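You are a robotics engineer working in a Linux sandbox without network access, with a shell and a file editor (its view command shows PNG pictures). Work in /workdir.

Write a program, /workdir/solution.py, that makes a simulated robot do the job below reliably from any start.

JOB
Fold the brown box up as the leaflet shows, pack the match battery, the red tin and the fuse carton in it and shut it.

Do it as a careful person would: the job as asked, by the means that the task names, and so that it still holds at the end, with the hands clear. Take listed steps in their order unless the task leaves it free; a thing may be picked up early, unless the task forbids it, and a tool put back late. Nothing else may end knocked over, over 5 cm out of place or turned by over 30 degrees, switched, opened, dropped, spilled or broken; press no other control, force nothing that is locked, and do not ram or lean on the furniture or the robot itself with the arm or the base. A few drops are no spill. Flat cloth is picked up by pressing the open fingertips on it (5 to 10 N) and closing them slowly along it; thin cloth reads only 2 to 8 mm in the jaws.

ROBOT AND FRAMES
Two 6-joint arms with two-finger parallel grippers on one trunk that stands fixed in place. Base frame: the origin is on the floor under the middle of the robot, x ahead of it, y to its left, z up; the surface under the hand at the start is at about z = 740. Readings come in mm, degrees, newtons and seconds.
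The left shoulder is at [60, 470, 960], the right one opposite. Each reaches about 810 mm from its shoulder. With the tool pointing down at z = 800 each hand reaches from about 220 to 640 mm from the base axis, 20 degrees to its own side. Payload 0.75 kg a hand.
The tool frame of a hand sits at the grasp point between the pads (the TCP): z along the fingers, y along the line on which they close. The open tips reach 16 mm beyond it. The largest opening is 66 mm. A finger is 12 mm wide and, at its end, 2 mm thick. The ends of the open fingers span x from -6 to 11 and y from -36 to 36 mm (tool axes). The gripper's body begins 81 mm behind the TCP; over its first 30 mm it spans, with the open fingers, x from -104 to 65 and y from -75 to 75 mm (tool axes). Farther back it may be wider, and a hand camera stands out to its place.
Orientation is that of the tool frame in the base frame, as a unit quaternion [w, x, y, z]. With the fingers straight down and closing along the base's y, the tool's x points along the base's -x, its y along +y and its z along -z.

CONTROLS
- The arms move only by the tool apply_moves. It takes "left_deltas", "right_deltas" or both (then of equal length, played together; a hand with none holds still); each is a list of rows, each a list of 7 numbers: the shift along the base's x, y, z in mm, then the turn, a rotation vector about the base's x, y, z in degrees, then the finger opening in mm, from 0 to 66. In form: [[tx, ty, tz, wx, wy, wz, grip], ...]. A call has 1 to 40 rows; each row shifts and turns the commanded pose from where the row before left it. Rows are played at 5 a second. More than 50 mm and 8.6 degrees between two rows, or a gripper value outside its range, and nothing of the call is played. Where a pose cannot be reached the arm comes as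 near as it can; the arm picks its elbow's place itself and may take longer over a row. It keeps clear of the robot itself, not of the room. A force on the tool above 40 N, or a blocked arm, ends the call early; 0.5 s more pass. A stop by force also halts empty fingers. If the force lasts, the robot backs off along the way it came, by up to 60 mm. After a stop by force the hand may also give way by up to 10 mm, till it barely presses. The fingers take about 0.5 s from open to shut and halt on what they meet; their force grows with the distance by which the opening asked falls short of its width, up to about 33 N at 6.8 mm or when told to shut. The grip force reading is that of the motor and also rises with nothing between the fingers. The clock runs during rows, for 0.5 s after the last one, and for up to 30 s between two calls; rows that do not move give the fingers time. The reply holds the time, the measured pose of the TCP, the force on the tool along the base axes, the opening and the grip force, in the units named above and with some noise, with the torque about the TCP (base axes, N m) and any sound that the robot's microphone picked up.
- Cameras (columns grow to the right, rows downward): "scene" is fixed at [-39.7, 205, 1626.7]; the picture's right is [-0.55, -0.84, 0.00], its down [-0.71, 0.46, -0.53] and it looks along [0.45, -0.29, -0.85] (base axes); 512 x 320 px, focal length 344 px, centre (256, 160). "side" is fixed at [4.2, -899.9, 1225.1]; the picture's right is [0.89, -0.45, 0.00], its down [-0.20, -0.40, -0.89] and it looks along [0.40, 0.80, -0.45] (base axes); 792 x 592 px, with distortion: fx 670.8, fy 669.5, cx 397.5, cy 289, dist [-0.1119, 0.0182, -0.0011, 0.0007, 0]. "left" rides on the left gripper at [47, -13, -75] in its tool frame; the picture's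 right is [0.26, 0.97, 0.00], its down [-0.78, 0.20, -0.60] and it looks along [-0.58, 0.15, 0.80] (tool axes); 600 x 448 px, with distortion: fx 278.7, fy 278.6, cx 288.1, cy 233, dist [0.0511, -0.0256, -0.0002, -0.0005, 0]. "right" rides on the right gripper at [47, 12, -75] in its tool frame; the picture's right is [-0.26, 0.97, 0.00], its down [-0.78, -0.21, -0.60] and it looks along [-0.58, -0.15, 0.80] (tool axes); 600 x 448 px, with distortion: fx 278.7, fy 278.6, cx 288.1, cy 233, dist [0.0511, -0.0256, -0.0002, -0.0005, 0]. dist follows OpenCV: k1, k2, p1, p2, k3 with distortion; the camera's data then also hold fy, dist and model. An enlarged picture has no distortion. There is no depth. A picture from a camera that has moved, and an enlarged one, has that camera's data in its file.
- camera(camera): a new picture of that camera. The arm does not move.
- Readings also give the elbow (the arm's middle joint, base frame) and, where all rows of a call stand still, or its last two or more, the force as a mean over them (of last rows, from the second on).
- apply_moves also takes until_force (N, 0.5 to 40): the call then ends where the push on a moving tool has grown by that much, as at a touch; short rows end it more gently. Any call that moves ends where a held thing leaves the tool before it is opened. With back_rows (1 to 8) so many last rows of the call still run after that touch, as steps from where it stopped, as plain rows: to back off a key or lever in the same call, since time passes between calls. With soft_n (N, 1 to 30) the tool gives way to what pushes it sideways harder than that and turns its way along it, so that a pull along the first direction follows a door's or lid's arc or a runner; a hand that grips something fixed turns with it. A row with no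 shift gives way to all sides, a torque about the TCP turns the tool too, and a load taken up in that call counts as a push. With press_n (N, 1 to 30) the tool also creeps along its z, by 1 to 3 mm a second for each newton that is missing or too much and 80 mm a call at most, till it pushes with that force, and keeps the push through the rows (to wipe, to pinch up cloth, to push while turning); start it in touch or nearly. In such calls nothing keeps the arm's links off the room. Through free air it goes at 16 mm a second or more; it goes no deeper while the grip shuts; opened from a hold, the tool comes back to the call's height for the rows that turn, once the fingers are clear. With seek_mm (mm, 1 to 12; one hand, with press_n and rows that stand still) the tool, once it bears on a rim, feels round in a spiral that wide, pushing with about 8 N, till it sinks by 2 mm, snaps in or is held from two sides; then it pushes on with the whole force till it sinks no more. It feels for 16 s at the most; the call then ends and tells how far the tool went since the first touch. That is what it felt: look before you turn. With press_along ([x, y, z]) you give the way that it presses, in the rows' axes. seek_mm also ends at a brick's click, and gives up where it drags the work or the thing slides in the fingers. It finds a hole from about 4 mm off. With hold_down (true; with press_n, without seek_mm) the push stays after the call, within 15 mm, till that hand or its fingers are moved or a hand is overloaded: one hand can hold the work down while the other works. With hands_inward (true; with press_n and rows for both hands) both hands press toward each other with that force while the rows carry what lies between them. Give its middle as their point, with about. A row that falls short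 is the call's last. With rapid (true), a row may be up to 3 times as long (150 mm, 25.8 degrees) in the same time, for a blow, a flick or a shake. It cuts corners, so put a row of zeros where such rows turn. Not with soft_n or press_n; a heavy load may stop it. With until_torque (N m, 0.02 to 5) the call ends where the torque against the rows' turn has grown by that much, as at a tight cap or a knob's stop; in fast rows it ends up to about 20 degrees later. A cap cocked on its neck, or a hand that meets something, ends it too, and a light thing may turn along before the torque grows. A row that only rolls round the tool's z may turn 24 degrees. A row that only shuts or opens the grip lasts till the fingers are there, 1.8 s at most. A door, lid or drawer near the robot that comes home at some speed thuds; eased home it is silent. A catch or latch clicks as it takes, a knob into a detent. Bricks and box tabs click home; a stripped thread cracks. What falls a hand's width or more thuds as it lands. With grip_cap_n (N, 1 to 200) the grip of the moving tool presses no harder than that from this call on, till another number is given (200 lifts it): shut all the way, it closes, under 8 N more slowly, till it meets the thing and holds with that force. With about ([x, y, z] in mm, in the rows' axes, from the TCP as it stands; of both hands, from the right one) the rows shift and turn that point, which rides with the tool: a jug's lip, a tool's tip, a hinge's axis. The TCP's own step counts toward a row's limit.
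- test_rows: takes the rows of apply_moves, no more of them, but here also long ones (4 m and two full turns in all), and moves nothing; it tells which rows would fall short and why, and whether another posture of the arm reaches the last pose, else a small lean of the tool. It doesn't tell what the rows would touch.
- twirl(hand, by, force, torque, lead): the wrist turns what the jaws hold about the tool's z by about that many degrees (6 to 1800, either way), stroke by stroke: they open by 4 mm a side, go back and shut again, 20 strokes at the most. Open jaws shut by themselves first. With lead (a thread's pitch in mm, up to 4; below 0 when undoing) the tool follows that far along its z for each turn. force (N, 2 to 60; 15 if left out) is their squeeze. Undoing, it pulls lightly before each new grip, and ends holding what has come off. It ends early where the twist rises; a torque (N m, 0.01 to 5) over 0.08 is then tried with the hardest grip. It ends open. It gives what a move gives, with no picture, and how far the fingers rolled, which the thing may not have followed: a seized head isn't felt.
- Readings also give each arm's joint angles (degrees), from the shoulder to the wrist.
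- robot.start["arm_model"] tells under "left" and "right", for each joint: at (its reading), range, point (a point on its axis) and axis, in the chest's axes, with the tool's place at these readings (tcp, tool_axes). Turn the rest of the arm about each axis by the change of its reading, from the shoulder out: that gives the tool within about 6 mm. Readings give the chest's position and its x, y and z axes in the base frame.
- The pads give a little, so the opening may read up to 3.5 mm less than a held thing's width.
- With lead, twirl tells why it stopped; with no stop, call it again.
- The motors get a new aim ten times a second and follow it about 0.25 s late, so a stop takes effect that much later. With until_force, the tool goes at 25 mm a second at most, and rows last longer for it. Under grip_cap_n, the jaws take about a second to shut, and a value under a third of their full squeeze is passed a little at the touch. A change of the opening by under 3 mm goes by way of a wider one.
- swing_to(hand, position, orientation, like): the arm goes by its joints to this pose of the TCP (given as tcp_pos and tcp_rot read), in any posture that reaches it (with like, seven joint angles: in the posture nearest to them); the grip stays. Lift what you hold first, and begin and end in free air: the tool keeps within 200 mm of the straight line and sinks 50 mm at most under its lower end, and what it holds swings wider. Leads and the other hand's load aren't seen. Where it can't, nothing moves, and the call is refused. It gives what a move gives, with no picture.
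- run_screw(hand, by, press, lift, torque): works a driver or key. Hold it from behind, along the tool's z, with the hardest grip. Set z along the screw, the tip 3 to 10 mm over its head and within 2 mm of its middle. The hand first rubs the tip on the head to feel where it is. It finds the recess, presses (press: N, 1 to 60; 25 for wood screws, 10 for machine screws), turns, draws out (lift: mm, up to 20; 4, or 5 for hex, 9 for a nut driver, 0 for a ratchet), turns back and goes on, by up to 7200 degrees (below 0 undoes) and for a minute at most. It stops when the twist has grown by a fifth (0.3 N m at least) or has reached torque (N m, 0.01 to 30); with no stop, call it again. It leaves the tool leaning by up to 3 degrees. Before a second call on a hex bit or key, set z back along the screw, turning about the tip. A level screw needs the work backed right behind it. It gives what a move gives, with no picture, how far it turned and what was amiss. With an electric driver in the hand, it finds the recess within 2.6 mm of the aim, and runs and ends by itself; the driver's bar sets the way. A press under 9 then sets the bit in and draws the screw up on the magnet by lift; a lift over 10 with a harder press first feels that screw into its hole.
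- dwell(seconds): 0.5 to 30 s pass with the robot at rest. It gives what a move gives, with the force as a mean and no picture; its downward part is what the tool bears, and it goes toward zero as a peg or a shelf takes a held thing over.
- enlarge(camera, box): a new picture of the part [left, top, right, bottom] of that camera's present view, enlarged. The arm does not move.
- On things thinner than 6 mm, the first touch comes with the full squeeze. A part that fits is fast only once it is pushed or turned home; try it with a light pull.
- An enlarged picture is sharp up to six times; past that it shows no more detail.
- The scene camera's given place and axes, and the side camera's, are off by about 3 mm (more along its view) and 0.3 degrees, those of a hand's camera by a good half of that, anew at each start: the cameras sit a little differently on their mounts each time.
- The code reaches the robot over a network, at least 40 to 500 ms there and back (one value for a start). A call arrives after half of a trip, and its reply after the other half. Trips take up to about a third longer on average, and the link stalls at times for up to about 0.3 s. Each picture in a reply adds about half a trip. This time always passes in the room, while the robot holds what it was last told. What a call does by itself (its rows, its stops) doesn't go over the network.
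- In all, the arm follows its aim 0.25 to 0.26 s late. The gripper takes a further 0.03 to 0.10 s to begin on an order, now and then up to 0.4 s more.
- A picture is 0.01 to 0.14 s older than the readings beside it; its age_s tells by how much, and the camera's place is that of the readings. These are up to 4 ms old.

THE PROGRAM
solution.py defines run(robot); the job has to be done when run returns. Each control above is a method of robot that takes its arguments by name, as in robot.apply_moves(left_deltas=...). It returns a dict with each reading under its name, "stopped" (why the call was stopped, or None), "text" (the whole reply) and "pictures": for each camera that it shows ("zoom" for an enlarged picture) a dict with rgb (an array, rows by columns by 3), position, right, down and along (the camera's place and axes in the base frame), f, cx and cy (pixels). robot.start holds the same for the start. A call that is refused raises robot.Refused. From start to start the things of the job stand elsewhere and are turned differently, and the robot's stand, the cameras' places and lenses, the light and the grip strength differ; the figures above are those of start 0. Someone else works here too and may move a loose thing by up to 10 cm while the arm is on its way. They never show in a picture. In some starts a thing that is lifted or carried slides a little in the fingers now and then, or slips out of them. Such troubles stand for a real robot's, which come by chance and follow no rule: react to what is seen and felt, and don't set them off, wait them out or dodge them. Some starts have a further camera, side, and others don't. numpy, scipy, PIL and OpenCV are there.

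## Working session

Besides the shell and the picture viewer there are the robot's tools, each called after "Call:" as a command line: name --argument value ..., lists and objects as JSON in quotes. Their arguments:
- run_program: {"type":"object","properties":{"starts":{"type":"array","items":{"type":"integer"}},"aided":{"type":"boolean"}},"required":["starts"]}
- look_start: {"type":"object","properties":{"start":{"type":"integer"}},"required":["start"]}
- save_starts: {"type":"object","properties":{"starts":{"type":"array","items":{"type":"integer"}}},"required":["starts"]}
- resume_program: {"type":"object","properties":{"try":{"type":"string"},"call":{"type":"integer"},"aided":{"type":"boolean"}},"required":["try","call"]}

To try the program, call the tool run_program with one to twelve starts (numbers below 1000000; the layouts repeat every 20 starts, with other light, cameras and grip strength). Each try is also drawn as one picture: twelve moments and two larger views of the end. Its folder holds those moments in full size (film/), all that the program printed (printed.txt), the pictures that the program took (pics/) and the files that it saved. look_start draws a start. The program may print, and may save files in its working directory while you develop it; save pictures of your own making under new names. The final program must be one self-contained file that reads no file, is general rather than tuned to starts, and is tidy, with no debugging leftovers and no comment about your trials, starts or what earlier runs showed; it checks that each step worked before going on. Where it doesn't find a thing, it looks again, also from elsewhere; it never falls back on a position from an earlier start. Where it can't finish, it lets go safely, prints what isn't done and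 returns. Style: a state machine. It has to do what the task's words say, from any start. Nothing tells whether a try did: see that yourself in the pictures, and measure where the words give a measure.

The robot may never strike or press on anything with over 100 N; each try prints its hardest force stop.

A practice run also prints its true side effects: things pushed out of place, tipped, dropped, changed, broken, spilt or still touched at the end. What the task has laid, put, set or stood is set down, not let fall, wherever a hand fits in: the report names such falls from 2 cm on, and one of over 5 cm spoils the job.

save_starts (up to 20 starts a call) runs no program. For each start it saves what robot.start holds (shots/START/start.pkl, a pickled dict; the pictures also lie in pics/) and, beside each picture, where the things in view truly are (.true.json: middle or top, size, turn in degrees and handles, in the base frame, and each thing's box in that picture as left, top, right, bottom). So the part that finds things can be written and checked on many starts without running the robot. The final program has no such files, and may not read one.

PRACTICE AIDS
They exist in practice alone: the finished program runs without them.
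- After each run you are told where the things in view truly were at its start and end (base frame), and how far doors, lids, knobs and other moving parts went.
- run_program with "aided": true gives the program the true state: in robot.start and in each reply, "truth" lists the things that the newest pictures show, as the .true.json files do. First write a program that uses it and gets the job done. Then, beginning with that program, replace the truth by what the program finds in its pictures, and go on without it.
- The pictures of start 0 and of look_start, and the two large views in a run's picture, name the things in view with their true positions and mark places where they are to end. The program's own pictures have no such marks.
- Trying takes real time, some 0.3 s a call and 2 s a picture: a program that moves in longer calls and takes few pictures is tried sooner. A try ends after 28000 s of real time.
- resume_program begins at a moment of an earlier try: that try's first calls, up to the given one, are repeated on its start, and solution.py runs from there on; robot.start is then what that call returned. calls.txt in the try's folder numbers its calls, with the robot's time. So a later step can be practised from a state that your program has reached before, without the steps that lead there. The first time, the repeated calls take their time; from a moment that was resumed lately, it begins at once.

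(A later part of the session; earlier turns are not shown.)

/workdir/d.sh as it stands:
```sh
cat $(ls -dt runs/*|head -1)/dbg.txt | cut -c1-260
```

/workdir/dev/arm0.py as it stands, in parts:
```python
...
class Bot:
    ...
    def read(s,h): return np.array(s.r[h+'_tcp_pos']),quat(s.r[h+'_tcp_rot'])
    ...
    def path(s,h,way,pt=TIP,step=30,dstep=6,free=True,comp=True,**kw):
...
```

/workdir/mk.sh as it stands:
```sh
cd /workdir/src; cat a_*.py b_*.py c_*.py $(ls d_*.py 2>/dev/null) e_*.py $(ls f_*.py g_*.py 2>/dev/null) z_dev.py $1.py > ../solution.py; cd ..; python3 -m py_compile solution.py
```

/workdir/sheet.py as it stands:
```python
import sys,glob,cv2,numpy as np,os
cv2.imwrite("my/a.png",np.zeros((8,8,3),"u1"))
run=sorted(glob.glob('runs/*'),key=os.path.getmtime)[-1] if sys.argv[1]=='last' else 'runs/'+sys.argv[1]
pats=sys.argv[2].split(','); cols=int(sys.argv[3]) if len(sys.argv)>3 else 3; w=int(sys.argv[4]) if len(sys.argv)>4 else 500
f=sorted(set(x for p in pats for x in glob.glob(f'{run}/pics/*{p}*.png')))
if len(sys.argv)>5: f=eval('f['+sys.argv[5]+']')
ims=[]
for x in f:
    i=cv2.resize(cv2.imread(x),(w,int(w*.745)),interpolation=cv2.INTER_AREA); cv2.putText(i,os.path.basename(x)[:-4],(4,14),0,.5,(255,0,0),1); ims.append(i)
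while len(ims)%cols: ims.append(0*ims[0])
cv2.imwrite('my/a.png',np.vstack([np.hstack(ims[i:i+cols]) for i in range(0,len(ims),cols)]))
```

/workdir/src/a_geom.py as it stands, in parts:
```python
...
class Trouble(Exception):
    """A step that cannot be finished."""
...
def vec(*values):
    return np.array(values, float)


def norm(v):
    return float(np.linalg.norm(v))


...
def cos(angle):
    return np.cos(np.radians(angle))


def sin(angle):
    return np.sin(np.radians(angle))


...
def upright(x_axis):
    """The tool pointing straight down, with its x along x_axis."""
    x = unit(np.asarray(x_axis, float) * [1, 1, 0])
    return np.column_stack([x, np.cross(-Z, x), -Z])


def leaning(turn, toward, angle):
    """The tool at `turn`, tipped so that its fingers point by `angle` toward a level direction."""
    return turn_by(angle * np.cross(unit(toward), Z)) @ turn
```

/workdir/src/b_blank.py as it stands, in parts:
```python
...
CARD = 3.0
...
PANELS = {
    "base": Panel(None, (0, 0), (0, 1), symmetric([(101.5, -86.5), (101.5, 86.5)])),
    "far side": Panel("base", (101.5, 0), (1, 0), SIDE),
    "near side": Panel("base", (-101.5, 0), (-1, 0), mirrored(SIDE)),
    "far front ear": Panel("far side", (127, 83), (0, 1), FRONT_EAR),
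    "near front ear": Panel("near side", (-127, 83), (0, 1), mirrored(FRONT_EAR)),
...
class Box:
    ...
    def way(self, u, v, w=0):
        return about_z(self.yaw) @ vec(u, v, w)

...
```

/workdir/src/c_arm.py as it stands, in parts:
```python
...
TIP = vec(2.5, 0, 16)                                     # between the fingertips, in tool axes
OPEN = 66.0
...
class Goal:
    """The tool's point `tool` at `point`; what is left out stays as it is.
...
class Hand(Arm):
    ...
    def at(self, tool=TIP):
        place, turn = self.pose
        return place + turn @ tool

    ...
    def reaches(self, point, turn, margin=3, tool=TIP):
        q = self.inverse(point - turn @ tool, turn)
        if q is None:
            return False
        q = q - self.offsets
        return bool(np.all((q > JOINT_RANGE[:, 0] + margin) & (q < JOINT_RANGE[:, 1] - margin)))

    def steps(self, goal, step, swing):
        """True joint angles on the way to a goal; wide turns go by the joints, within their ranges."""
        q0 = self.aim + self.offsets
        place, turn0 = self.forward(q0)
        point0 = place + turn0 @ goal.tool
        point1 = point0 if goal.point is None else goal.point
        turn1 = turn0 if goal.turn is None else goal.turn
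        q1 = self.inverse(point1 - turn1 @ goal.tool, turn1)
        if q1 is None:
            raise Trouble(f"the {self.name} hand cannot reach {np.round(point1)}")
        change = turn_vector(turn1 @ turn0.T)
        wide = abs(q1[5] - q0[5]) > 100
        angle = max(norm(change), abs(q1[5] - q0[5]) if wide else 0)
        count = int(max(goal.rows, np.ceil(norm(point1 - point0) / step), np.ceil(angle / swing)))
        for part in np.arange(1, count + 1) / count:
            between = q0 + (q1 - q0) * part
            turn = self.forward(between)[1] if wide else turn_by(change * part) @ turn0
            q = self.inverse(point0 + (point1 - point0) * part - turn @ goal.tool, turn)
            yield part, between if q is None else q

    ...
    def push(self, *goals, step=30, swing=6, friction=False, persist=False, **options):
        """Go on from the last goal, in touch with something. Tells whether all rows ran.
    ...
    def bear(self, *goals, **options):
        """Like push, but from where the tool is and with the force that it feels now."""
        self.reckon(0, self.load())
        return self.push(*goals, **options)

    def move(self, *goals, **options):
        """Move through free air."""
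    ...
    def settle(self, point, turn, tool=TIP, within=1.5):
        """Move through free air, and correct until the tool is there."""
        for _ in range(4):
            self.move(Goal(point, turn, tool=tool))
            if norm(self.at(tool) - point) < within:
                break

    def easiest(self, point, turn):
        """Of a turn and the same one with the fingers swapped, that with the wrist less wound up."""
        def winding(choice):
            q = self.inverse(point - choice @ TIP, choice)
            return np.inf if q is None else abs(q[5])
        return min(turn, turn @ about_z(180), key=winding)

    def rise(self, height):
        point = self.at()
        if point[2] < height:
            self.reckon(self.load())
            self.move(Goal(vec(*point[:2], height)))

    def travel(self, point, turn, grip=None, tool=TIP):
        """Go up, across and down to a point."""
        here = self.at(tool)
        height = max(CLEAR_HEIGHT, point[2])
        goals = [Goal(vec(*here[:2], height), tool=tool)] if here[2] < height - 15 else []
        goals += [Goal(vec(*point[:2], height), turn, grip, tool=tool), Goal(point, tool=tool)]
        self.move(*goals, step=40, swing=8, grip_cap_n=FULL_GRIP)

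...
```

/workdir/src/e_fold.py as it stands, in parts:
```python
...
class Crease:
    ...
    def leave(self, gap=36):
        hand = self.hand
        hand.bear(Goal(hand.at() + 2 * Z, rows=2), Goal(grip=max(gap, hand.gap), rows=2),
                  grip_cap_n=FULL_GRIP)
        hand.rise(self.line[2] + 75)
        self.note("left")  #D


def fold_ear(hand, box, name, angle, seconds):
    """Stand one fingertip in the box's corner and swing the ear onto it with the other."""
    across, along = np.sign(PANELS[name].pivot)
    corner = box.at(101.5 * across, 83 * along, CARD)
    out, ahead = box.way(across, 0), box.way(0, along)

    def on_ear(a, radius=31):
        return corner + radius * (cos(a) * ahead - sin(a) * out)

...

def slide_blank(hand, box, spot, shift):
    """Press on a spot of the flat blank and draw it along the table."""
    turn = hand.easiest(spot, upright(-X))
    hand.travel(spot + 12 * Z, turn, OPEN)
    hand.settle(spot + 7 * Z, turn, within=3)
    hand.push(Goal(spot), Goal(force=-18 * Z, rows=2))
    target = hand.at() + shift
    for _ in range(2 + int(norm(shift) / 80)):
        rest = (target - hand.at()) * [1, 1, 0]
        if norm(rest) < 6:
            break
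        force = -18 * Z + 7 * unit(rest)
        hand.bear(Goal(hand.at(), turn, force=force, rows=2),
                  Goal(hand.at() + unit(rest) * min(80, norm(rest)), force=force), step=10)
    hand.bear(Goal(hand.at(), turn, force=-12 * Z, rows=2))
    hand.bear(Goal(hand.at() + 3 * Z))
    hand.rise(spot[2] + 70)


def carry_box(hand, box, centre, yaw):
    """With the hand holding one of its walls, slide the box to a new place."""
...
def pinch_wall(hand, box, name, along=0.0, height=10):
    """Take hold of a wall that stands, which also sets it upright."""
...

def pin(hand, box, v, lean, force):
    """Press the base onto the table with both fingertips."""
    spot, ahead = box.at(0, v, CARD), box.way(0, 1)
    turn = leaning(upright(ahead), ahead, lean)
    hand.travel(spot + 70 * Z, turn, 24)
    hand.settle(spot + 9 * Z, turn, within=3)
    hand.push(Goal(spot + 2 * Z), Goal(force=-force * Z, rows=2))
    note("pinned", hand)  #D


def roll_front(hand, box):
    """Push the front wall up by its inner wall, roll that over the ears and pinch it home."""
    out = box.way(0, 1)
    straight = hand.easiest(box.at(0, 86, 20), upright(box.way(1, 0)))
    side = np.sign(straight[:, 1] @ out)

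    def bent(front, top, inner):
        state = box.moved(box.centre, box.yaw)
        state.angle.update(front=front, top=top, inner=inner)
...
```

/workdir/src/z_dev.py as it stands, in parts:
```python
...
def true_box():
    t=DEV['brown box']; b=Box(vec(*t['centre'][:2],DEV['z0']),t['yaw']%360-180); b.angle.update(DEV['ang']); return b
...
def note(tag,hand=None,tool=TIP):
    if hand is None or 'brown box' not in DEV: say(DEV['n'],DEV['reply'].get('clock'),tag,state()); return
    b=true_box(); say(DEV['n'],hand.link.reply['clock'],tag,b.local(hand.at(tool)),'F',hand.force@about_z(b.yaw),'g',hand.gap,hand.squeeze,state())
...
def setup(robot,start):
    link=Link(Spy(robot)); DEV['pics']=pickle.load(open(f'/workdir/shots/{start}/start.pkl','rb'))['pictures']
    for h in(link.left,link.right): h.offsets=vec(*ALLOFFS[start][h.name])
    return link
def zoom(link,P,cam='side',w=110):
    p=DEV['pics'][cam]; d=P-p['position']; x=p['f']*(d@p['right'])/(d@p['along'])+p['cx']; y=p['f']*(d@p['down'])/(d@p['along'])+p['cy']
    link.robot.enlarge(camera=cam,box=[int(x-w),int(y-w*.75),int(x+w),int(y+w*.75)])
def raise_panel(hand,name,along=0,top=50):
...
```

```bash
cd /workdir; sh d.sh; python3 sheet.py last zoom 3 450 -3:
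```

```text
4 116.5 wide in [-50.    2.9   0.4] out [18.   1.7] phi 1 F [-1. -1. 12.] g 66.1 0.3 near side 74.5  385 -135 -2
5 119.7 130 in [-47.5   3.4  -0.2] out [-20.7  25.3] phi 44 F [ 8.  6. 23.] g 35.0 0.1 near side 131.6  381 -135 -2
6 121.2 squashed 137 in [-47.    3.6   0.2] out [-23.   19.7] phi 39 F [-3. -6. 17.] g 28.9 3.7 near side 139.9  381 -135 -2
   >> stopped in row 2 (right hand): the held thing left the tool; the commanded pose is now the measured one
8 123.5 squashed 144 in [-40.4   4.    3.9] out [-22.1  19. ] phi 40 F [ 3. -1. 13.] g 21.7 4.2 near side 140.7  382 -135 -2
9 124.5 squashed 150 in [-37.    3.2   6.3] out [-22.8  18. ] phi 40 F [ 4.  1. 17.] g 16.4 5.1 near side 142.4  383 -136 -2
10 125.5 squashed 155 in [-38.1   3.1   5. ] out [-23.3  17.2] phi 40 F [ 6.  5. 23.] g 17.1 8.0 near side 144.1  383 -136 -2
11 126.6 squashed 160 in [-38.8   3.3   3.9] out [-23.8  16.3] phi 40 F [ 8.  6. 25.] g 17.4 8.9 near side 145.8  383 -136 -2
12 127.6 squashed 165 in [-37.4   3.3   4.6] out [-24.3  15.6] phi 40 F [ 6.  5. 25.] g 15.1 8.5 near side 147.4  383 -136 -2
14 131.0 back in [-41.2   5.4   0.4] out [26.   2.7] phi 2 F [-2. -5.  5.] g 65.2 0.0 near side 85.6  392 -134 -3
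16 133.7 left in [-41.9   4.7  73.1] out [25.5 75.6] phi 2 F [ 1. -0. -5.] g 65.4 0.1 near side 85.6  392 -134 -3
21 140.0 pinched in [ -3.7 -19.4  10.5] out [ 0.1 10.5] phi -0 F [9. 6. 0.] g 1.8 33.1 far side 89.5  393 -134 -3
24 144.5 wide in [-54.8 -24.   -0.4] out [12.8  4.2] phi 4 F [ 3.  3. 10.] g 65.8 0.1 far side 76.0  397 -132 -3
25 147.8 130 in [-51.5 -21.8  -0.2] out [-23.1  26.5] phi 43 F [5. 3. 8.] g 37.0 0.1 far side 129.3  393 -134 -4
26 149.3 squashed 137 in [-51.5 -22.8   1.2] out [-27.5  21.1] phi 40 F [ 2.  0. 10.] g 29.2 4.8 far side 139.3  390 -135 -4
27 150.5 squashed 144 in [-45.9 -24.5   4.4] out [-27.3  19.7] phi 39 F [-1. -4. 16.] g 22.1 4.4 far side 140.7  388 -135 -3
28 151.8 squashed 150 in [-42.4 -24.4   6.7] out [-27.8  18.8] phi 40 F [-1. -4. 16.] g 17.0 5.5 far side 142.4  388 -135 -3
29 152.8 squashed 155 in [-42.3 -24.3   5.9] out [-27.7  18.1] phi 40 F [ 1. -3. 17.] g 17.1 5.8 far side 143.6  388 -135 -3
30 153.8 squashed 160 in [-41.8 -24.2   5.3] out [-27.1  17.5] phi 40 F [ 1. -1. 17.] g 17.1 5.7 far side 143.9  388 -135 -3
32 157.1 back in [-45.9 -23.6  -0.1] out [21.6  2.2] phi 2 F [-8. -8.  8.] g 65.6 0.2 far side 84.1  385 -132 -3
34 159.7 left in [-48.1 -26.8  67.7] out [19.6 68.8] phi 1 F [ 1. -0. -5.] g 65.7 0.1 far side 84.0  384 -133 -3
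38 165.2 pinched in [-2.   3.8  9.1] out [1.9 9.1] phi 0 F [4. 6. 2.] g 1.9 33.0 near side 89.6  385 -133 -3
41 169.1 left in [-21.4   1.4  75.3] out [16.3 75.4] phi 0 F [ 1.  0. -4.] g 35.8 0.0 near side 85.7  397 -154 0
```

```bash
cd /workdir; python3 - <<'E'
p='/workdir/src/e_fold.py'; s=open(p).read()
a=s.index('def fold_ear('); b=s.index('def slide_blank')
s=s[:a]+'''def fold_ear(hand, box, name):
    """Stand one fingertip in the box's corner and swing the ear onto it with the other."""
    across, along = np.sign(PANELS[name].pivot)
    corner = box.at(101.5 * across, 83 * along, CARD)
    out, ahead = box.way(across, 0), box.way(0, along)

    def on_ear(angle, radius):
        return corner + radius * (cos(angle) * ahead - sin(angle) * out)

    spot = on_ear(144, 34)
    middle = hand.easiest(spot, upright(np.cross(Z, on_ear(0, 24) - spot)))
    side = np.sign(middle[:, 1] @ ahead)

    def reaching(anchor, angle, radius):
        span = on_ear(angle, radius) - spot
        turn = leaning(upright(side * np.cross(Z, span)), span, 4)
        turn = leaning(turn, out, np.clip(angle / 4, 0, 8))
        return Goal(anchor, turn, norm(span), -18 * Z, tool=TIP - side * norm(span) / 2 * Y)

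    def sweep(*stations):
        anchor = hand.at(TIP - side * hand.gap / 2 * Y)
        hand.bear(*[reaching(anchor, *station) for station in stations], swing=5, persist=True)
        note("sweep", hand, TIP - side * hand.gap / 2 * Y)  #D

    first = reaching(spot, -95, 38)
    hand.travel(spot + 58 * Z, first.turn, first.grip, first.tool)
    hand.settle(spot + 56 * Z, first.turn, first.tool, within=2.5)
    hand.settle(spot + 7 * Z, first.turn, first.tool, within=2.5)
    hand.push(Goal(spot, tool=first.tool), first)
    note("ear landed", hand, first.tool)  #D
    sweep((-55, 28), (-20, 25), (10, 26), (40, 29), (60, 32), (75, 34), (88, 34), (100, 34),
          (112, 34), (124, 34), (136, 34), (136, 34))
    sweep((115, 34), (90, 34), (60, 34))
    hand.bear(Goal(hand.at() + 3 * Z))
    hand.rise(corner[2] + 75)
    note("ear left", hand)  #D


'''+s[b:]
open(p,'w').write(s)
E
cat > src/t4.py <<'E'
def run(robot):
    link=setup(robot,15); L,R=link.left,link.right
    look=lambda: link.robot.camera(camera='scene')
    for n in('near back ear','near front ear','far front ear','far back ear'):
        look(); fold_ear(R,true_box(),n)
    look(); c=pinch_wall(R,true_box(),'far side'); c.leave()
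    look(); c=pinch_wall(R,true_box(),'near side'); carry_box(R,true_box(),(330,-30),8); c.leave()
    R.travel(vec(330,-300,900),upright(Y))
    look(); link.robot.camera(camera='side'); c=raise_panel(L,'inner',0,48); c.leave()
    look(); pin(R,true_box(),-35,30,18)
    roll_front(L,true_box())
    L.bear(Goal(L.at()+2*Z,grip=36,rows=2)); L.rise(850); R.rise(850); look(); note('end')
    zoom(link,true_box().at(0,70,40))
E
sh mk.sh t4; tail -2 runs/044_start15/calls.txt
```

```text
100 169.1 s apply_moves
101 169.2 s enlarge
```

Call:
resume_program --try "044_start15" --call 100 --aided true

```text
start 15: the program ran to its end; ended at 371 s after 135 calls; force stops 1, the hardest at 40 N; side effects: none; picture: runs/045_start15/film.png
truly, at the start (base frame, mm): brown box middle [316.0, -6.0, 741.0], turned 174.0 degrees; match battery middle [346.0, 224.0, 749.0], turned -81.0 degrees; brown box inside top [316.0, -8.0, 743.0], turned 174.0 degrees; red tin middle [516.0, 372.0, 751.0], turned 127.0 degrees; fuse carton middle [517.0, 255.0, 750.0], turned 170.0 degrees; brown box right side middle [189.0, 7.0, 741.0], turned to 0.0 degrees (shut 90.0, open 0.0); brown box front wall middle [327.0, 106.0, 741.0], turned to -0.0 degrees (shut 90.0, open 0.0); brown box back wall middle [304.0, -118.0, 741.0], turned to -0.0 degrees (shut 90.0, open 0.0); brown box wall top middle [330.0, 134.0, 741.0], turned to -0.0 degrees (shut 90.0, open 0.0); brown box right front ear middle [201.0, 119.0, 741.0], turned to -0.0 degrees (shut 90.0, open 0.0); brown box right back ear middle [178.0, -104.0, 741.0], turned to 0.0 degrees (shut 90.0, open 0.0); brown box left side middle [442.0, -19.0, 741.0], turned to 0.0 degrees (shut 90.0, open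 0.0); brown box inner wall middle [333.0, 163.0, 741.0], turned to -0.0 degrees (shut 90.0, open 0.0); brown box left front ear middle [453.0, 93.0, 741.0], turned to -0.0 degrees (shut 90.0, open 0.0); brown box left back ear middle [431.0, -130.0, 741.0], turned to 0.0 degrees (shut 90.0, open 0.0); brown box lid middle [294.0, -224.0, 741.0], turned to 0.0 degrees (shut 90.0, open 0.0)
truly, at the end (base frame, mm): brown box middle [338.0, -41.0, 741.0], turned -172.0 degrees; match battery middle [346.0, 224.0, 749.0], turned -81.0 degrees; brown box inside top [338.0, -43.0, 743.0], turned -172.0 degrees; red tin middle [516.0, 372.0, 751.0], turned 127.0 degrees; fuse carton middle [517.0, 255.0, 750.0], turned 170.0 degrees; brown box inner wall middle [320.0, 86.0, 805.0], turned to 49.9 degrees (shut 90.0, open 0.0); brown box wall top middle [321.0, 85.0, 778.0], turned to 1.0 degrees (shut 90.0, open 0.0); brown box front wall middle [324.0, 64.0, 758.0], turned to 41.4 degrees (shut 90.0, open 0.0); brown box left front ear middle [406.0, 62.0, 773.0], turned to 70.5 degrees (shut 90.0, open 0.0); brown box left back ear middle [434.0, -126.0, 773.0], turned to 61.7 degrees (shut 90.0, open 0.0); brown box back wall middle [353.0, -152.0, 741.0], turned to 0.0 degrees (shut 90.0, open 0.0); brown box right front ear middle [225.0, 41.0, 778.0], turned to 61.7 degrees (shut 90.0, open 0.0); brown box left side middle [445.0, -26.0, 766.0], turned to 75.0 degrees (shut 90.0, open 0.0); brown box right back ear middle [247.0, -159.0, 773.0], turned to 41.4 degrees (shut 90.0, open 0.0); brown box right side middle [220.0, -58.0, 760.0], turned to 45.4 degrees (shut 90.0, open 0.0); brown box lid middle [368.0, -258.0, 741.0], turned to -0.0 degrees (shut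 90.0, open 0.0)
truly, parts that move: brown box right side turns from 90 (shut) to 0 (open) degrees: 0 at the start, 0 to 147.5 on the way, 45.4 at the end; brown box front wall turns from 90 (shut) to 0 (open) degrees: -0 at the start, -0.4 to 78.6 on the way, 41.4 at the end; brown box back wall turns from 90 (shut) to 0 (open) degrees: -0 at the start, -0.2 to 0.2 on the way, 0 at the end; brown box wall top turns from 90 (shut) to 0 (open) degrees: -0 at the start, -1 to 9 on the way, 1 at the end; brown box right front ear turns from 90 (shut) to 0 (open) degrees: -0 at the start, -24.9 to 108.7 on the way, 61.7 at the end; brown box right back ear turns from 90 (shut) to 0 (open) degrees: 0 at the start, -25.1 to 82.8 on the way, 41.4 at the end; brown box left side turns from 90 (shut) to 0 (open) degrees: 0 at the start, 0 to 144 on the way, 75 at the end; brown box inner wall turns from 90 (shut) to 0 (open) degrees: -0 at the start, -0.1 to 87.1 on the way, 49.9 at the end
```

```bash
cd /workdir; sh d.sh; python3 sheet.py last zoom 4 400 -8:
```

```text
7 178.7 ear landed [-82.7 -56.2   3.5] F [ 2.3  1.4 15. ] g 62.3 0.0 ns:86 nfe:-9 nbe:-9 fs:84 ffe:-4 fbe:-4 | 397 -154 0
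8 185.7 sweep [-93.4 -76.9   4.1] F [-3.4 -7.5 18.7] g 6.5 6.7 ns:86 nfe:39 nbe:83 fs:83 ffe:-4 fbe:-4 | 319 -103 54
9 188.1 sweep [-88.9 -54.    3.7] F [ 6.6  4.5 14. ] g 45.7 2.1 ns:85 nfe:22 nbe:42 fs:83 ffe:-4 fbe:-4 | 335 -109 50
11 190.2 ear left [-98.3 -74.6  79.7] F [-0.3  0.2 -4.6] g 45.1 0.0 ns:85 nfe:22 nbe:42 fs:83 ffe:-4 fbe:-4 | 335 -109 50
   >> stopped in row 14 (right hand): the arm was blocked (arm near the robot's body); the commanded pose is now the measured one
   >> right hand out of reach, approached as far as the arm can: row 1 (row 1: the arm would meet the robot's body; short by 11.0 mm and 1.0 degrees)
   >> right hand out of reach, approached as far as the arm can: row 1 (row 1: the arm would meet the robot's body; short by 20.0 mm and 2.0 degrees)
   >> right hand out of reach, approached as far as the arm can: row 1 (row 1: the arm would meet the robot's body; short by 19.0 mm and 1.0 degrees)
   >> right hand out of reach, approached as far as the arm can: row 1 (row 1: the arm would meet the robot's body; short by 20.0 mm and 2.0 degrees)
   >> right hand out of reach, approached as far as the arm can: row 1 (row 1: the arm would meet the robot's body; short by 24.0 mm and 1.0 degrees)
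   >> right hand out of reach, approached as far as the arm can: row 1 (row 1: the arm would meet the robot's body; short by 26.0 mm and 1.0 degrees)
   >> right hand out of reach, approached as far as the arm can: row 1 (row 1: the arm would meet the robot's body; short by 27.0 mm and 1.0 degrees)
   >> right hand out of reach, approached as far as the arm can: row 1 (row 1: the arm would meet the robot's body; short by 25.0 mm and 1.0 degrees)
   >> right hand out of reach, approached as far as the arm can: row 1 (row 1: the arm would meet the robot's body; short by 24.0 mm and 0.0 degrees)
22 201.4 ear landed [-80.4  52.5  73.1] F [0.6 0.  1.2] g 63.3 0.2 ns:85 nfe:21 nbe:42 fs:83 ffe:-3 fbe:-4 | 335 -109 50
   >> right hand out of reach, approached as far as the arm can: row 1 (row 1: the arm would meet the robot's body; short by 2.0 mm and 4.0 degrees)
23 202.2 sweep [-80.3  52.4  72.9] F [ 0.6 -0.4  2.1] g 63.3 0.0 ns:84 nfe:21 nbe:42 fs:83 ffe:-3 fbe:-4 | 335 -109 50
24 208.7 sweep [-88.8  47.   62.4] F [-4.7 -0.7  1.9] g 46.0 0.0 ns:84 nfe:21 nbe:42 fs:83 ffe:-3 fbe:-4 | 335 -109 50
26 210.5 ear left [-90.2  69.7  74.9] F [-0.2 -0.1 -4.9] g 46.0 0.1 ns:84 nfe:21 nbe:42 fs:83 ffe:-3 fbe:-4 | 335 -109 50
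35 219.3 ear landed [79.1 55.8  3.3] F [-0.7 -0.4 18.5] g 63.9 1.9 ns:84 nfe:21 nbe:42 fs:83 ffe:-3 fbe:-4 | 336 -109 50
36 226.4 sweep [82.8 68.6  3.8] F [-12.4   2.4  18. ] g 4.3 0.1 ns:84 nfe:17 nbe:42 top:1 fs:76 ffe:126 fbe:-4 | 347 -117 59
37 228.8 sweep [80.5 61.6  4.1] F [12.7 -2.4 15.5] g 45.5 1.8 ns:84 nfe:17 nbe:42 top:1 fs:75 ffe:69 fbe:-4 | 352 -116 58
39 230.9 ear left [78.4 84.  72.6] F [ 0.9  0.2 -3.7] g 45.2 0.0 ns:84 nfe:17 nbe:42 top:1 fs:75 ffe:65 fbe:-4 | 352 -116 58
49 240.7 ear landed [ 80.5 -57.1   2.5] F [ 7.1 -1.8 15.6] g 62.2 0.1 ns:84 nfe:17 nbe:42 top:1 fs:75 ffe:65 fbe:-4 | 352 -116 58
50 247.8 sweep [ 75.6 -62.6   3.2] F [-6.5 -1.8 13. ] g 5.2 1.3 ns:84 nfe:17 nbe:42 fs:83 ffe:65 fbe:122 | 352 -107 52
51 250.5 sweep [ 73.5 -56.9   3.4] F [ 8.6  2.  15.2] g 46.0 1.2 ns:84 nfe:17 nbe:42 fs:81 ffe:65 fbe:70 | 351 -100 52
53 252.6 ear left [ 71.  -80.3  69.5] F [-0.2 -0.1 -4.8] g 45.9 0.1 ns:84 nfe:17 nbe:42 fs:80 ffe:65 fbe:63 | 348 -101 52
58 260.3 pinched in [-2.4  0.8 15.7] out [ 1.4 15.8] phi 1 F [10. -0.  0.] g 1.8 32.6 far side 90.5  349 -101 52
60 262.9 left in [-13.4   0.6  74.3] out [24.1 75.8] phi 2 F [ 0.  0. -4.] g 35.6 0.1 far side 84.6  350 -100 52
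64 271.8 pinched in [-2.1 -2.5  9.4] out [1.4 9.4] phi 0 F [3. 1. 2.] g 1.5 33.2 near side 89.6  352 -98 52
67 278.5 left in [-10.3  12.9  68.5] out [16.7 69.4] phi 3 F [-0. -0. -4.] g 35.6 0.0 near side 86.0  337 -34 8
75 288.1 table in [-10.9   0.6   6.7] out [56.7 -0.1] phi -6 F [ 0. -0. 10.] g 66.0 0.1 inner 0.5  337 -34 8
77 290.6 landed in [-9.1  0.9  2.4] out [59.   2.3] phi -0 F [ 2.  1. 13.] g 66.1 0.0 inner 0.5  337 -33 8
78 292.3 bite in [-2.9  0.6  2.6] out [49.   0.5] phi -2 F [-2. -1. 16.] g 50.0 10.7 inner 0.2  336 -32 8
79 293.3 roll in [-2.9  0.5  2.5] out [49.  -0.1] phi -3 F [ 1. -0. 24.] g 50.0 10.4 inner 0.2  336 -32 8
80 294.4 roll in [-2.9  0.5  2.3] out [48.8  1.1] phi -1 F [ 7.  1. 19.] g 49.8 16.5 inner 1.7  336 -32 8
81 296.2 roll in [-2.   0.9  2.3] out [49.2  8.4] phi 7 F [ 4. -1. 22.] g 49.6 15.0 inner 8.9  336 -33 8
82 299.4 roll in [0.7 1.  2.2] out [45.7 20.5] phi 22 F [11. -0. 29.] g 46.6 17.9 inner 21.4  336 -33 8
83 301.8 roll in [1.2 1.6 2.2] out [33.3 37.7] phi 48 F [ 9.  3. 26.] g 45.8 19.4 inner 47.5  336 -33 8
84 302.8 spread in [0.2 2.2 2. ] out [38.2 45.2] phi 49 F [-11.  -4.  18.] g 55.5 0.0 inner 18.7  336 -31 8
85 305.4 roll in [-0.4  1.2  2.5] out [58.4  2.1] phi -0 F [-2. -2. 10.] g 56.9 0.1 inner 18.4  336 -31 8
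86 306.5 spread in [-0.4  0.9  2.1] out [46.2  1.7] phi -0 F [11.  5. 20.] g 44.6 19.0 inner 18.3  335 -27 8
87 310.6 roll in [-0.   1.8  2.7] out [29.  36.7] phi 49 F [ 4.  1. 23.] g 42.7 15.7 inner 64.9  335 -27 8
88 312.2 spread in [-3.6  2.2  1.9] out [33.8 45.5] phi 49 F [-13.  -4.  12.] g 55.4 0.1 inner 29.9  335 -26 8
89 315.0 roll in [-4.6  1.2  2.5] out [54.2  1.4] phi -1 F [-3. -3.  9.] g 56.8 0.1 inner 29.9  335 -26 8
   >> stopped in row 5 (left hand): the force on the tool passed its limit at 40 N (the readings are from after the stop); the commanded pose is now the measured one
90 316.5 spread in [3.1 0.8 6.3] out [38.7  5.2] phi -2 F [-1. -0. -2.] g 33.6 1.5 inner 36.4  336 -30 7
91 318.0 pinch in [8.7 0.5 8.8] out [39.3  7.8] phi -2 F [ 1. -0. 16.] g 28.7 20.4 inner 34.1  337 -34 7
92 321.7 roll in [ 0.5  2.1 12.6] out [21.  34.4] phi 47 F [ 4.  1. 20.] g 27.9 17.0 inner 82.2  337 -34 7
93 323.1 spread in [-0.6  0.9  2.3] out [38.1 45.8] phi 48 F [-12.  -5.   5.] g 56.2 0.0 inner 38.7  334 -29 8
94 325.8 roll in [-0.7  0.   2.7] out [57.5  1.8] phi -1 F [-2. -0.  9.] g 56.3 0.0 inner 37.7  334 -29 8
95 328.1 spread in [-2.   1.2  3.2] out [2.  3.1] phi -1 F [ 6.  2. 10.] g 2.0 32.1 inner 80.1  337 -26 8
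96 329.1 pinch in [-2.   1.2  3.2] out [2.  3.1] phi -1 F [ 4.  2. 10.] g 2.0 31.7 inner 80.2  337 -26 8
98 332.0 left in [-5.5  3.  70.4] out [32.4 70.2] phi -0 F [-1.  0. -4.] g 35.9 0.0 inner 42.3  338 -39 8
102 336.5 pinned [ -0.6 -38.    5.4] F [-2.  -3.8 17.8] g 23.6 0.1 ns:86 nfe:17 nbe:41 top:1 fs:84 inner:42 ffe:64 fbe:62 | 338 -39 8
104 339.5 behind [  0.8 197.6  26.2] F [-2.4  1.8  3.3] g 0.0 25.4 ns:86 nfe:17 nbe:41 top:1 fs:84 inner:42 ffe:64 fbe:62 | 338 -39 8
105 345.8 roll [ 5.1 70.8 76.7] F [-1.2  5.3  9.6] g 47.8 1.5 ns:28 nfe:95 nbe:41 front:72 top:9 fs:72 inner:74 ffe:83 fbe:62 | 340 -40 8
106 347.0 roll [ 4.9 72.3 74.5] F [ 1.2  0.8 18.2] g 48.9 3.5 ns:26 nfe:96 nbe:41 front:70 top:9 fs:72 inner:79 ffe:82 fbe:62 | 340 -40 8
107 348.2 roll [ 5.1 71.4 73.4] F [ 1.1  2.5 21.4] g 49.0 4.3 ns:26 nfe:98 nbe:41 front:70 top:9 fs:72 inner:80 ffe:82 fbe:62 | 340 -40 8
108 349.5 roll [ 5.  69.5 72.7] F [ 0.2  2.7 20.9] g 48.6 4.2 ns:26 nfe:100 nbe:41 front:72 top:9 fs:72 inner:80 ffe:84 fbe:62 | 340 -40 8
110 350.9 roll [ 4.9 69.5 72.2] F [ 3.   1.2 19.5] g 48.6 4.2 ns:26 nfe:100 nbe:41 front:72 top:9 fs:73 inner:81 ffe:84 fbe:62 | 340 -40 8
111 352.1 roll [ 5.1 69.  71.8] F [ 3.7 -5.2 21. ] g 48.6 3.7 ns:25 nfe:101 nbe:41 front:72 top:9 fs:73 inner:82 ffe:85 fbe:62 | 340 -40 8
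112 353.4 roll [ 5.1 68.3 71.4] F [-0.6  3.2 18.4] g 48.9 3.8 ns:25 nfe:102 nbe:41 front:72 top:9 fs:73 inner:82 ffe:86 fbe:62 | 340 -40 8
114 354.8 roll [ 4.8 68.  70.6] F [ 2.8 -1.6 19.1] g 49.0 4.1 ns:25 nfe:102 nbe:41 front:73 top:9 fs:73 inner:82 ffe:86 fbe:62 | 340 -40 8
115 356.0 roll [ 4.6 68.9 70.5] F [ 0.9 -0.2 20.5] g 49.2 5.0 ns:25 nfe:102 nbe:41 front:72 top:9 fs:74 inner:83 ffe:85 fbe:62 | 340 -40 8
116 357.2 roll [ 4.7 68.5 70. ] F [ 4.2 -5.5 18.3] g 49.2 4.5 ns:25 nfe:103 nbe:41 front:72 top:9 fs:74 inner:84 ffe:86 fbe:62 | 340 -40 8
118 358.7 roll [ 4.7 68.  69.6] F [-0.7  2.8 12.8] g 39.4 2.6 ns:24 nfe:104 nbe:41 front:73 top:9 fs:74 inner:85 ffe:88 fbe:62 | 340 -40 8
120 360.1 roll [ 4.3 70.8 69. ] F [ 0.9  3.8 12.9] g 30.1 1.5 ns:25 nfe:105 nbe:41 front:75 top:8 fs:75 inner:83 ffe:86 fbe:62 | 340 -40 8
122 361.6 roll [ 4.6 70.3 68.5] F [ 0.3  2.1 14.9] g 22.7 1.8 ns:25 nfe:106 nbe:41 front:75 top:9 fs:75 inner:84 ffe:87 fbe:62 | 340 -40 8
124 363.0 roll [ 4.5 74.1 69.2] F [ 1.6  3.4 14. ] g 15.9 0.4 ns:24 nfe:103 nbe:41 front:72 top:9 fs:75 inner:85 ffe:84 fbe:62 | 340 -40 8
126 364.4 roll [ 4.3 79.9 69.7] F [-0.8  4.3 16.4] g 11.0 0.3 ns:24 nfe:98 nbe:41 front:67 top:9 fs:75 inner:86 ffe:82 fbe:62 | 340 -40 8
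128 365.8 roll [ 4.3 81.6 69.6] F [-0.9  5.1 16.6] g 4.1 0.0 ns:24 nfe:96 nbe:41 front:65 top:9 fs:75 inner:86 ffe:81 fbe:62 | 340 -40 8
130 367.3 roll [ 4.4 83.8 69.5] F [0.6 3.4 7.8] g 0.0 26.0 ns:23 nfe:94 nbe:41 front:62 top:9 fs:75 inner:87 ffe:80 fbe:62 | 340 -40 8
134 None end ns:45 nfe:62 nbe:41 front:41 top:1 fs:75 inner:50 ffe:70 fbe:62 | 338 -41 8
```

```bash
cd /workdir; python3 - <<'E'
p='/workdir/src/e_fold.py'; s=open(p).read()
s=s.replace('''    sweep((-55, 28), (-20, 25), (10, 26), (40, 29), (60, 32), (75, 34), (88, 34), (100, 34),
          (112, 34), (124, 34), (136, 34), (136, 34))
''','''    for st in ((-75,33),(-55, 28), (-35,26),(-20, 25), (-5,25),(10, 26), (40, 29), (60, 32)):
        sweep(st); zoom(hand.link,corner,w=70)
    raise SystemExit
''')
open(p,'w').write(s)
E
sh mk.sh t4
```

```text
(no output)
```

Call:
resume_program --try "044_start15" --call 100 --aided true

```text
start 15: the program ran to its end; ended at 191 s after 23 calls; force stops 0; side effects: spares box is still touched; spares box right side is still touched; spares box right back ear is still touched; picture: runs/046_start15/film.png
truly, at the start (base frame, mm): brown box middle [316.0, -6.0, 741.0], turned 174.0 degrees; match battery middle [346.0, 224.0, 749.0], turned -81.0 degrees; brown box inside top [316.0, -8.0, 743.0], turned 174.0 degrees; red tin middle [516.0, 372.0, 751.0], turned 127.0 degrees; fuse carton middle [517.0, 255.0, 750.0], turned 170.0 degrees; brown box right side middle [189.0, 7.0, 741.0], turned to 0.0 degrees (shut 90.0, open 0.0); brown box front wall middle [327.0, 106.0, 741.0], turned to -0.0 degrees (shut 90.0, open 0.0); brown box back wall middle [304.0, -118.0, 741.0], turned to -0.0 degrees (shut 90.0, open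 0.0); brown box wall top middle [330.0, 134.0, 741.0], turned to -0.0 degrees (shut 90.0, open 0.0); brown box right front ear middle [201.0, 119.0, 741.0], turned to -0.0 degrees (shut 90.0, open 0.0); brown box right back ear middle [178.0, -104.0, 741.0], turned to 0.0 degrees (shut 90.0, open 0.0); brown box left side middle [442.0, -19.0, 741.0], turned to 0.0 degrees (shut 90.0, open 0.0); brown box inner wall middle [333.0, 163.0, 741.0], turned to -0.0 degrees (shut 90.0, open 0.0); brown box left front ear middle [453.0, 93.0, 741.0], turned to -0.0 degrees (shut 90.0, open 0.0); brown box left back ear middle [431.0, -130.0, 741.0], turned to 0.0 degrees (shut 90.0, open 0.0); brown box lid middle [294.0, -224.0, 741.0], turned to 0.0 degrees (shut 90.0, open 0.0)
truly, at the end (base frame, mm): brown box middle [361.0, -125.0, 743.0], turned -152.0 degrees; match battery middle [346.0, 224.0, 749.0], turned -81.0 degrees; brown box inside top [362.0, -127.0, 744.0], turned -152.0 degrees; red tin middle [516.0, 372.0, 751.0], turned 127.0 degrees; fuse carton middle [517.0, 255.0, 750.0], turned 170.0 degrees; brown box right back ear middle [337.0, -263.0, 766.0], turned to 17.0 degrees (shut 90.0, open 0.0); brown box right side middle [278.0, -170.0, 767.0], turned to 106.8 degrees (shut 90.0, open 0.0); brown box back wall middle [414.0, -224.0, 743.0], turned to -3.7 degrees (shut 90.0, open 0.0); brown box right lid wing middle [363.0, -377.0, 742.0], turned to 0.5 degrees (shut 90.0, open 0.0); brown box lid middle [464.0, -319.0, 741.0], turned to 2.9 degrees (shut 90.0, open 0.0); brown box right front ear middle [221.0, -73.0, 767.0], turned to -8.5 degrees (shut 90.0, open 0.0); brown box left back ear middle [507.0, -173.0, 769.0], turned to -3.8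 degrees (shut 90.0, open 0.0); brown box left side middle [453.0, -76.0, 768.0], turned to 83.5 degrees (shut 90.0, open 0.0); brown box front wall middle [308.0, -26.0, 742.0], turned to 0.9 degrees (shut 90.0, open 0.0); brown box wall top middle [294.0, -1.0, 742.0], turned to -0.0 degrees (shut 90.0, open 0.0); brown box left lid wing middle [569.0, -266.0, 742.0], turned to 0.7 degrees (shut 90.0, open 0.0)
truly, parts that move: brown box right side turns from 90 (shut) to 0 (open) degrees: 0 at the start, 0 to 106.8 on the way, 106.8 at the end; brown box front wall turns from 90 (shut) to 0 (open) degrees: -0 at the start, -0 to 0.9 on the way, 0.9 at the end; brown box back wall turns from 90 (shut) to 0 (open) degrees: -0 at the start, -3.7 to 0.2 on the way, -3.7 at the end; brown box wall top turns from 90 (shut) to 0 (open) degrees: -0 at the start, -0.1 to -0 on the way, -0 at the end; brown box right front ear turns from 90 (shut) to 0 (open) degrees: -0 at the start, -8.6 to -0 on the way, -8.5 at the end; brown box right back ear turns from 90 (shut) to 0 (open) degrees: 0 at the start, -8.6 to 17 on the way, 17 at the end; brown box left side turns from 90 (shut) to 0 (open) degrees: 0 at the start, 0 to 83.9 on the way, 83.5 at the end; brown box inner wall turns from 90 (shut) to 0 (open) degrees: -0 at the start, -0.1 to -0 on the way, -0.1 at the end
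```

```bash
cd /workdir; sh d.sh; python3 sheet.py last zoom 4 400 -8:
```

```text
7 178.7 ear landed [-82.7 -56.2   3.5] F [ 2.3  1.4 15. ] g 62.3 0.0 ns:86 nfe:-9 nbe:-9 fs:84 ffe:-4 fbe:-4 | 397 -154 0
8 179.9 sweep [-82.3 -56.3   3.6] F [-0.9 -0.7 14.6] g 62.4 0.1 ns:86 nfe:-8 nbe:-9 fs:84 ffe:-4 fbe:-4 | 397 -154 0
10 181.3 sweep [-83.7 -54.5   3.4] F [-0.8 -0.8 15.8] g 61.3 0.0 ns:86 nfe:-8 nbe:-9 fs:84 ffe:-4 fbe:-4 | 397 -155 1
12 182.7 sweep [-83.2 -55.4   3.3] F [ 0.2  1.4 17.4] g 60.3 0.8 ns:88 nfe:-8 nbe:1 fs:84 ffe:-4 fbe:-4 | 396 -155 1
14 184.0 sweep [-82.6 -56.3   3.4] F [-1.9 -2.  17. ] g 59.0 0.3 ns:91 nfe:-8 nbe:8 fs:84 ffe:-4 fbe:-4 | 395 -155 1
16 185.4 sweep [-82.6 -56.9   3.4] F [-1.8 -0.5 19. ] g 57.0 0.0 ns:97 nfe:-8 nbe:12 fs:84 ffe:-4 fbe:-4 | 395 -155 1
18 187.2 sweep [-83.  -56.6   3.8] F [-6.3 -3.8 22.1] g 56.9 5.7 ns:101 nfe:-8 nbe:13 back:-1 fs:84 ffe:-4 fbe:-4 | 395 -156 1
20 189.0 sweep [-81.9 -57.    5.4] F [-7.2 -2.4 26.8] g 51.9 6.2 ns:106 nfe:-8 nbe:15 back:-3 fs:84 ffe:-4 fbe:-4 lid:2 | 382 -139 15 tilt 1
22 190.6 sweep [-82.4 -58.7   6. ] F [-9.4 -1.8 30. ] g 46.9 7.5 ns:107 nfe:-8 nbe:17 front:1 back:-4 fs:84 ffe:-4 fbe:-4 lid:3 | 361 -125 28 tilt 1
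```

View /workdir/my/a.png

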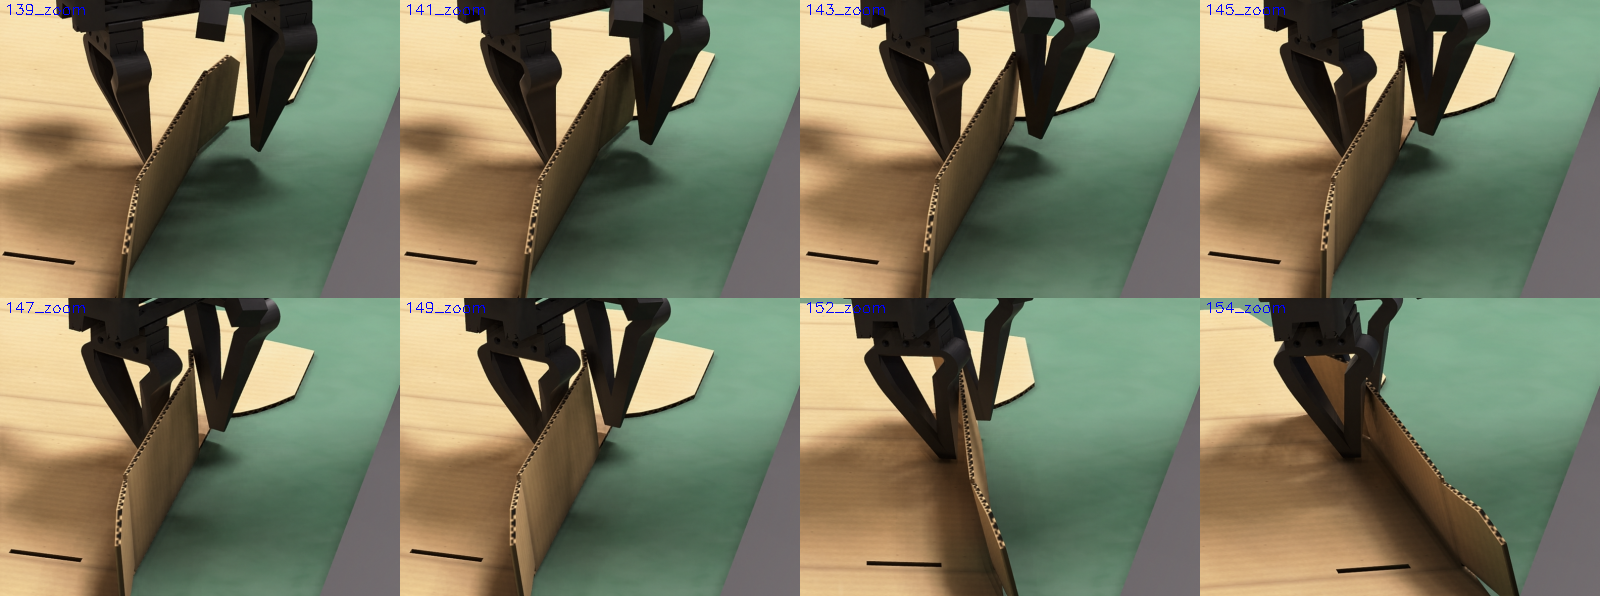

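```bash
cd /workdir; python3 - <<'E'
p='/workdir/src/e_fold.py'; s=open(p).read()
a=s.index('def fold_ear('); b=s.index('def slide_blank')
s=s[:a]+'''KNUCKLE = TIP - 20 * Z       # where shut fingers meet the top edge of a wall


def ear_path(box, name):
    """Places for the shut fingers that swing an ear in, well past the square."""
    across, along = np.sign(PANELS[name].pivot)
    corner = box.at(101.5 * across, 83 * along, 48)
    out, ahead = box.way(across, 0), box.way(0, along)
    return [corner + (42 * cos(a) + 12 * sin(a)) * ahead + (12 * cos(a) - 42 * sin(a) + give) * out
            for a, give in ((-32, 0), (0, 0), (30, 0), (60, 0), (90, 0), (115, 2), (140, 5), (165, 8))]


def stroke(hand, path, x_axis):
    """Draw the shut fingers along a path and a part of the way back."""
    turn = hand.leaned_to_reach(path, upright(x_axis), KNUCKLE)
    hand.travel(path[0] + 32 * Z, turn, 0, KNUCKLE)
    hand.settle(path[0], turn, KNUCKLE, within=3)
    hand.move(*[Goal(point, tool=KNUCKLE) for point in path[1:]], step=12)
    note("stroke", hand, KNUCKLE)  #D
    back = path[-2:(len(path) - 1) // 2 - 1:-1] if len(path) > 2 else path[:1]
    hand.move(*[Goal(point, tool=KNUCKLE) for point in back],
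              Goal(back[-1] + 45 * Z, tool=KNUCKLE), step=16)
    note("stroked", hand, KNUCKLE)  #D


'''+s[b:]
a=s.index('def pin('); b=s.index('def roll_front')
s=s[:a]+'''def pin(hand, spot, toward, lean, gap):
    """Press the card onto the table with both fingertips."""
    turn = leaning(upright(toward), toward, lean)
    hand.travel(spot + 70 * Z, turn, gap)
    hand.settle(spot + 9 * Z, turn, within=3)
    hand.push(Goal(spot + 2 * Z), Goal(force=-20 * Z, rows=2))
    note("pinned", hand)  #D


'''+s[b:]
open(p,'w').write(s)
p='/workdir/src/c_arm.py'; s=open(p).read()
s=s.replace('''    def steps(self, goal''','''    def leaned_to_reach(self, points, turn, tool=TIP):
        """The turn, tipped away from the shoulder by as much as it takes to reach all points."""
        away = (np.mean(points, 0) - self.shoulder) * [1, 1, 0]
        for angle in range(0, 45, 3):
            tipped = leaning(turn, away, angle)
            if all(self.reaches(point, tipped, 6, tool) for point in points):
                return tipped
        raise Trouble(f"the {self.name} hand cannot reach {np.round(points[0])}")

    def steps(self, goal''')
open(p,'w').write(s)
E
cat > src/t4.py <<'E'
def run(robot):
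    link=setup(robot,15); L,R=link.left,link.right
    look=lambda: link.robot.camera(camera='scene')
    look(); b=true_box(); R.travel(vec(330,-280,850),upright(Y))
    pin(L,b.at(0,176,3),b.way(0,-1),35,OPEN)
    for n in('near back ear','near front ear','far front ear','far back ear'):
        stroke(R,ear_path(b,n),b.way(0,1))
    for sg in(1,-1): stroke(R,[b.at(sg*145,-30,48),b.at(sg*111,-30,48)],b.way(0,1))
    L.bear(Goal(L.at()+4*Z,rows=2)); L.rise(830); L.travel(vec(300,250,900),upright(-Y))
    zoom(link,true_box().at(0,0,30),w=140)
    look(); c=pinch_wall(R,true_box(),'near side'); carry_box(R,true_box(),(330,-30),8); c.leave()
    R.travel(vec(330,-300,900),upright(Y))
E
sh mk.sh t4
```

```text
(no output)
```

Call:
resume_program --try "044_start15" --call 100 --aided true

```text
start 15: the program ran to its end; ended at 261 s after 47 calls; force stops 0; side effects: none; picture: runs/047_start15/film.png
truly, at the start (base frame, mm): brown box middle [316.0, -6.0, 741.0], turned 174.0 degrees; match battery middle [346.0, 224.0, 749.0], turned -81.0 degrees; brown box inside top [316.0, -8.0, 743.0], turned 174.0 degrees; red tin middle [516.0, 372.0, 751.0], turned 127.0 degrees; fuse carton middle [517.0, 255.0, 750.0], turned 170.0 degrees; brown box right side middle [189.0, 7.0, 741.0], turned to 0.0 degrees (shut 90.0, open 0.0); brown box front wall middle [327.0, 106.0, 741.0], turned to -0.0 degrees (shut 90.0, open 0.0); brown box back wall middle [304.0, -118.0, 741.0], turned to -0.0 degrees (shut 90.0, open 0.0); brown box wall top middle [330.0, 134.0, 741.0], turned to -0.0 degrees (shut 90.0, open 0.0); brown box right front ear middle [201.0, 119.0, 741.0], turned to -0.0 degrees (shut 90.0, open 0.0); brown box right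 back ear middle [178.0, -104.0, 741.0], turned to 0.0 degrees (shut 90.0, open 0.0); brown box left side middle [442.0, -19.0, 741.0], turned to 0.0 degrees (shut 90.0, open 0.0); brown box inner wall middle [333.0, 163.0, 741.0], turned to -0.0 degrees (shut 90.0, open 0.0); brown box left front ear middle [453.0, 93.0, 741.0], turned to -0.0 degrees (shut 90.0, open 0.0); brown box left back ear middle [431.0, -130.0, 741.0], turned to 0.0 degrees (shut 90.0, open 0.0); brown box lid middle [294.0, -224.0, 741.0], turned to 0.0 degrees (shut 90.0, open 0.0)
truly, at the end (base frame, mm): brown box middle [337.0, -37.0, 742.0], turned -174.0 degrees; match battery middle [346.0, 224.0, 749.0], turned -81.0 degrees; brown box inside top [337.0, -39.0, 743.0], turned -174.0 degrees; red tin middle [516.0, 372.0, 751.0], turned 127.0 degrees; fuse carton middle [517.0, 255.0, 750.0], turned 170.0 degrees; brown box lid middle [360.0, -255.0, 741.0], turned to 0.0 degrees (shut 90.0, open 0.0); brown box lid flap middle [371.0, -357.0, 742.0], turned to 0.3 degrees (shut 90.0, open 0.0); brown box right lid wing middle [244.0, -271.0, 742.0], turned to 0.2 degrees (shut 90.0, open 0.0); brown box inner wall middle [319.0, 131.0, 742.0], turned to 0.1 degrees (shut 90.0, open 0.0); brown box right back ear middle [246.0, -159.0, 767.0], turned to 0.3 degrees (shut 90.0, open 0.0); brown box wall top middle [322.0, 103.0, 742.0], turned to -0.1 degrees (shut 90.0, open 0.0); brown box back wall middle [349.0, -149.0, 742.0], turned to -0.0 degrees (shut 90.0, open 0.0); brown box left lid wing middle [476.0, -246.0, 742.0], turned to 0.7 degrees (shut 90.0, open 0.0); brown box front wall middle [325.0, 75.0, 742.0], turned to 0.1 degrees (shut 90.0, open 0.0); brown box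 left back ear middle [451.0, -137.0, 767.0], turned to 1.8 degrees (shut 90.0, open 0.0); brown box right front ear middle [222.0, 64.0, 767.0], turned to 1.1 degrees (shut 90.0, open 0.0)
truly, parts that move: brown box right side turns from 90 (shut) to 0 (open) degrees: 0 at the start, 0 to 104.9 on the way, 85.8 at the end; brown box front wall turns from 90 (shut) to 0 (open) degrees: -0 at the start, -1.3 to 0.3 on the way, 0.1 at the end; brown box back wall turns from 90 (shut) to 0 (open) degrees: -0 at the start, -0.5 to 0.2 on the way, -0 at the end; brown box wall top turns from 90 (shut) to 0 (open) degrees: -0 at the start, -0.2 to 0.4 on the way, -0.1 at the end; brown box right front ear turns from 90 (shut) to 0 (open) degrees: -0 at the start, -8.6 to 1.9 on the way, 1.1 at the end; brown box right back ear turns from 90 (shut) to 0 (open) degrees: 0 at the start, -8.6 to 2 on the way, 0.3 at the end; brown box left side turns from 90 (shut) to 0 (open) degrees: 0 at the start, 0 to 128.6 on the way, 83.9 at the end; brown box inner wall turns from 90 (shut) to 0 (open) degrees: -0 at the start, -0.1 to 0.6 on the way, 0.1 at the end
```

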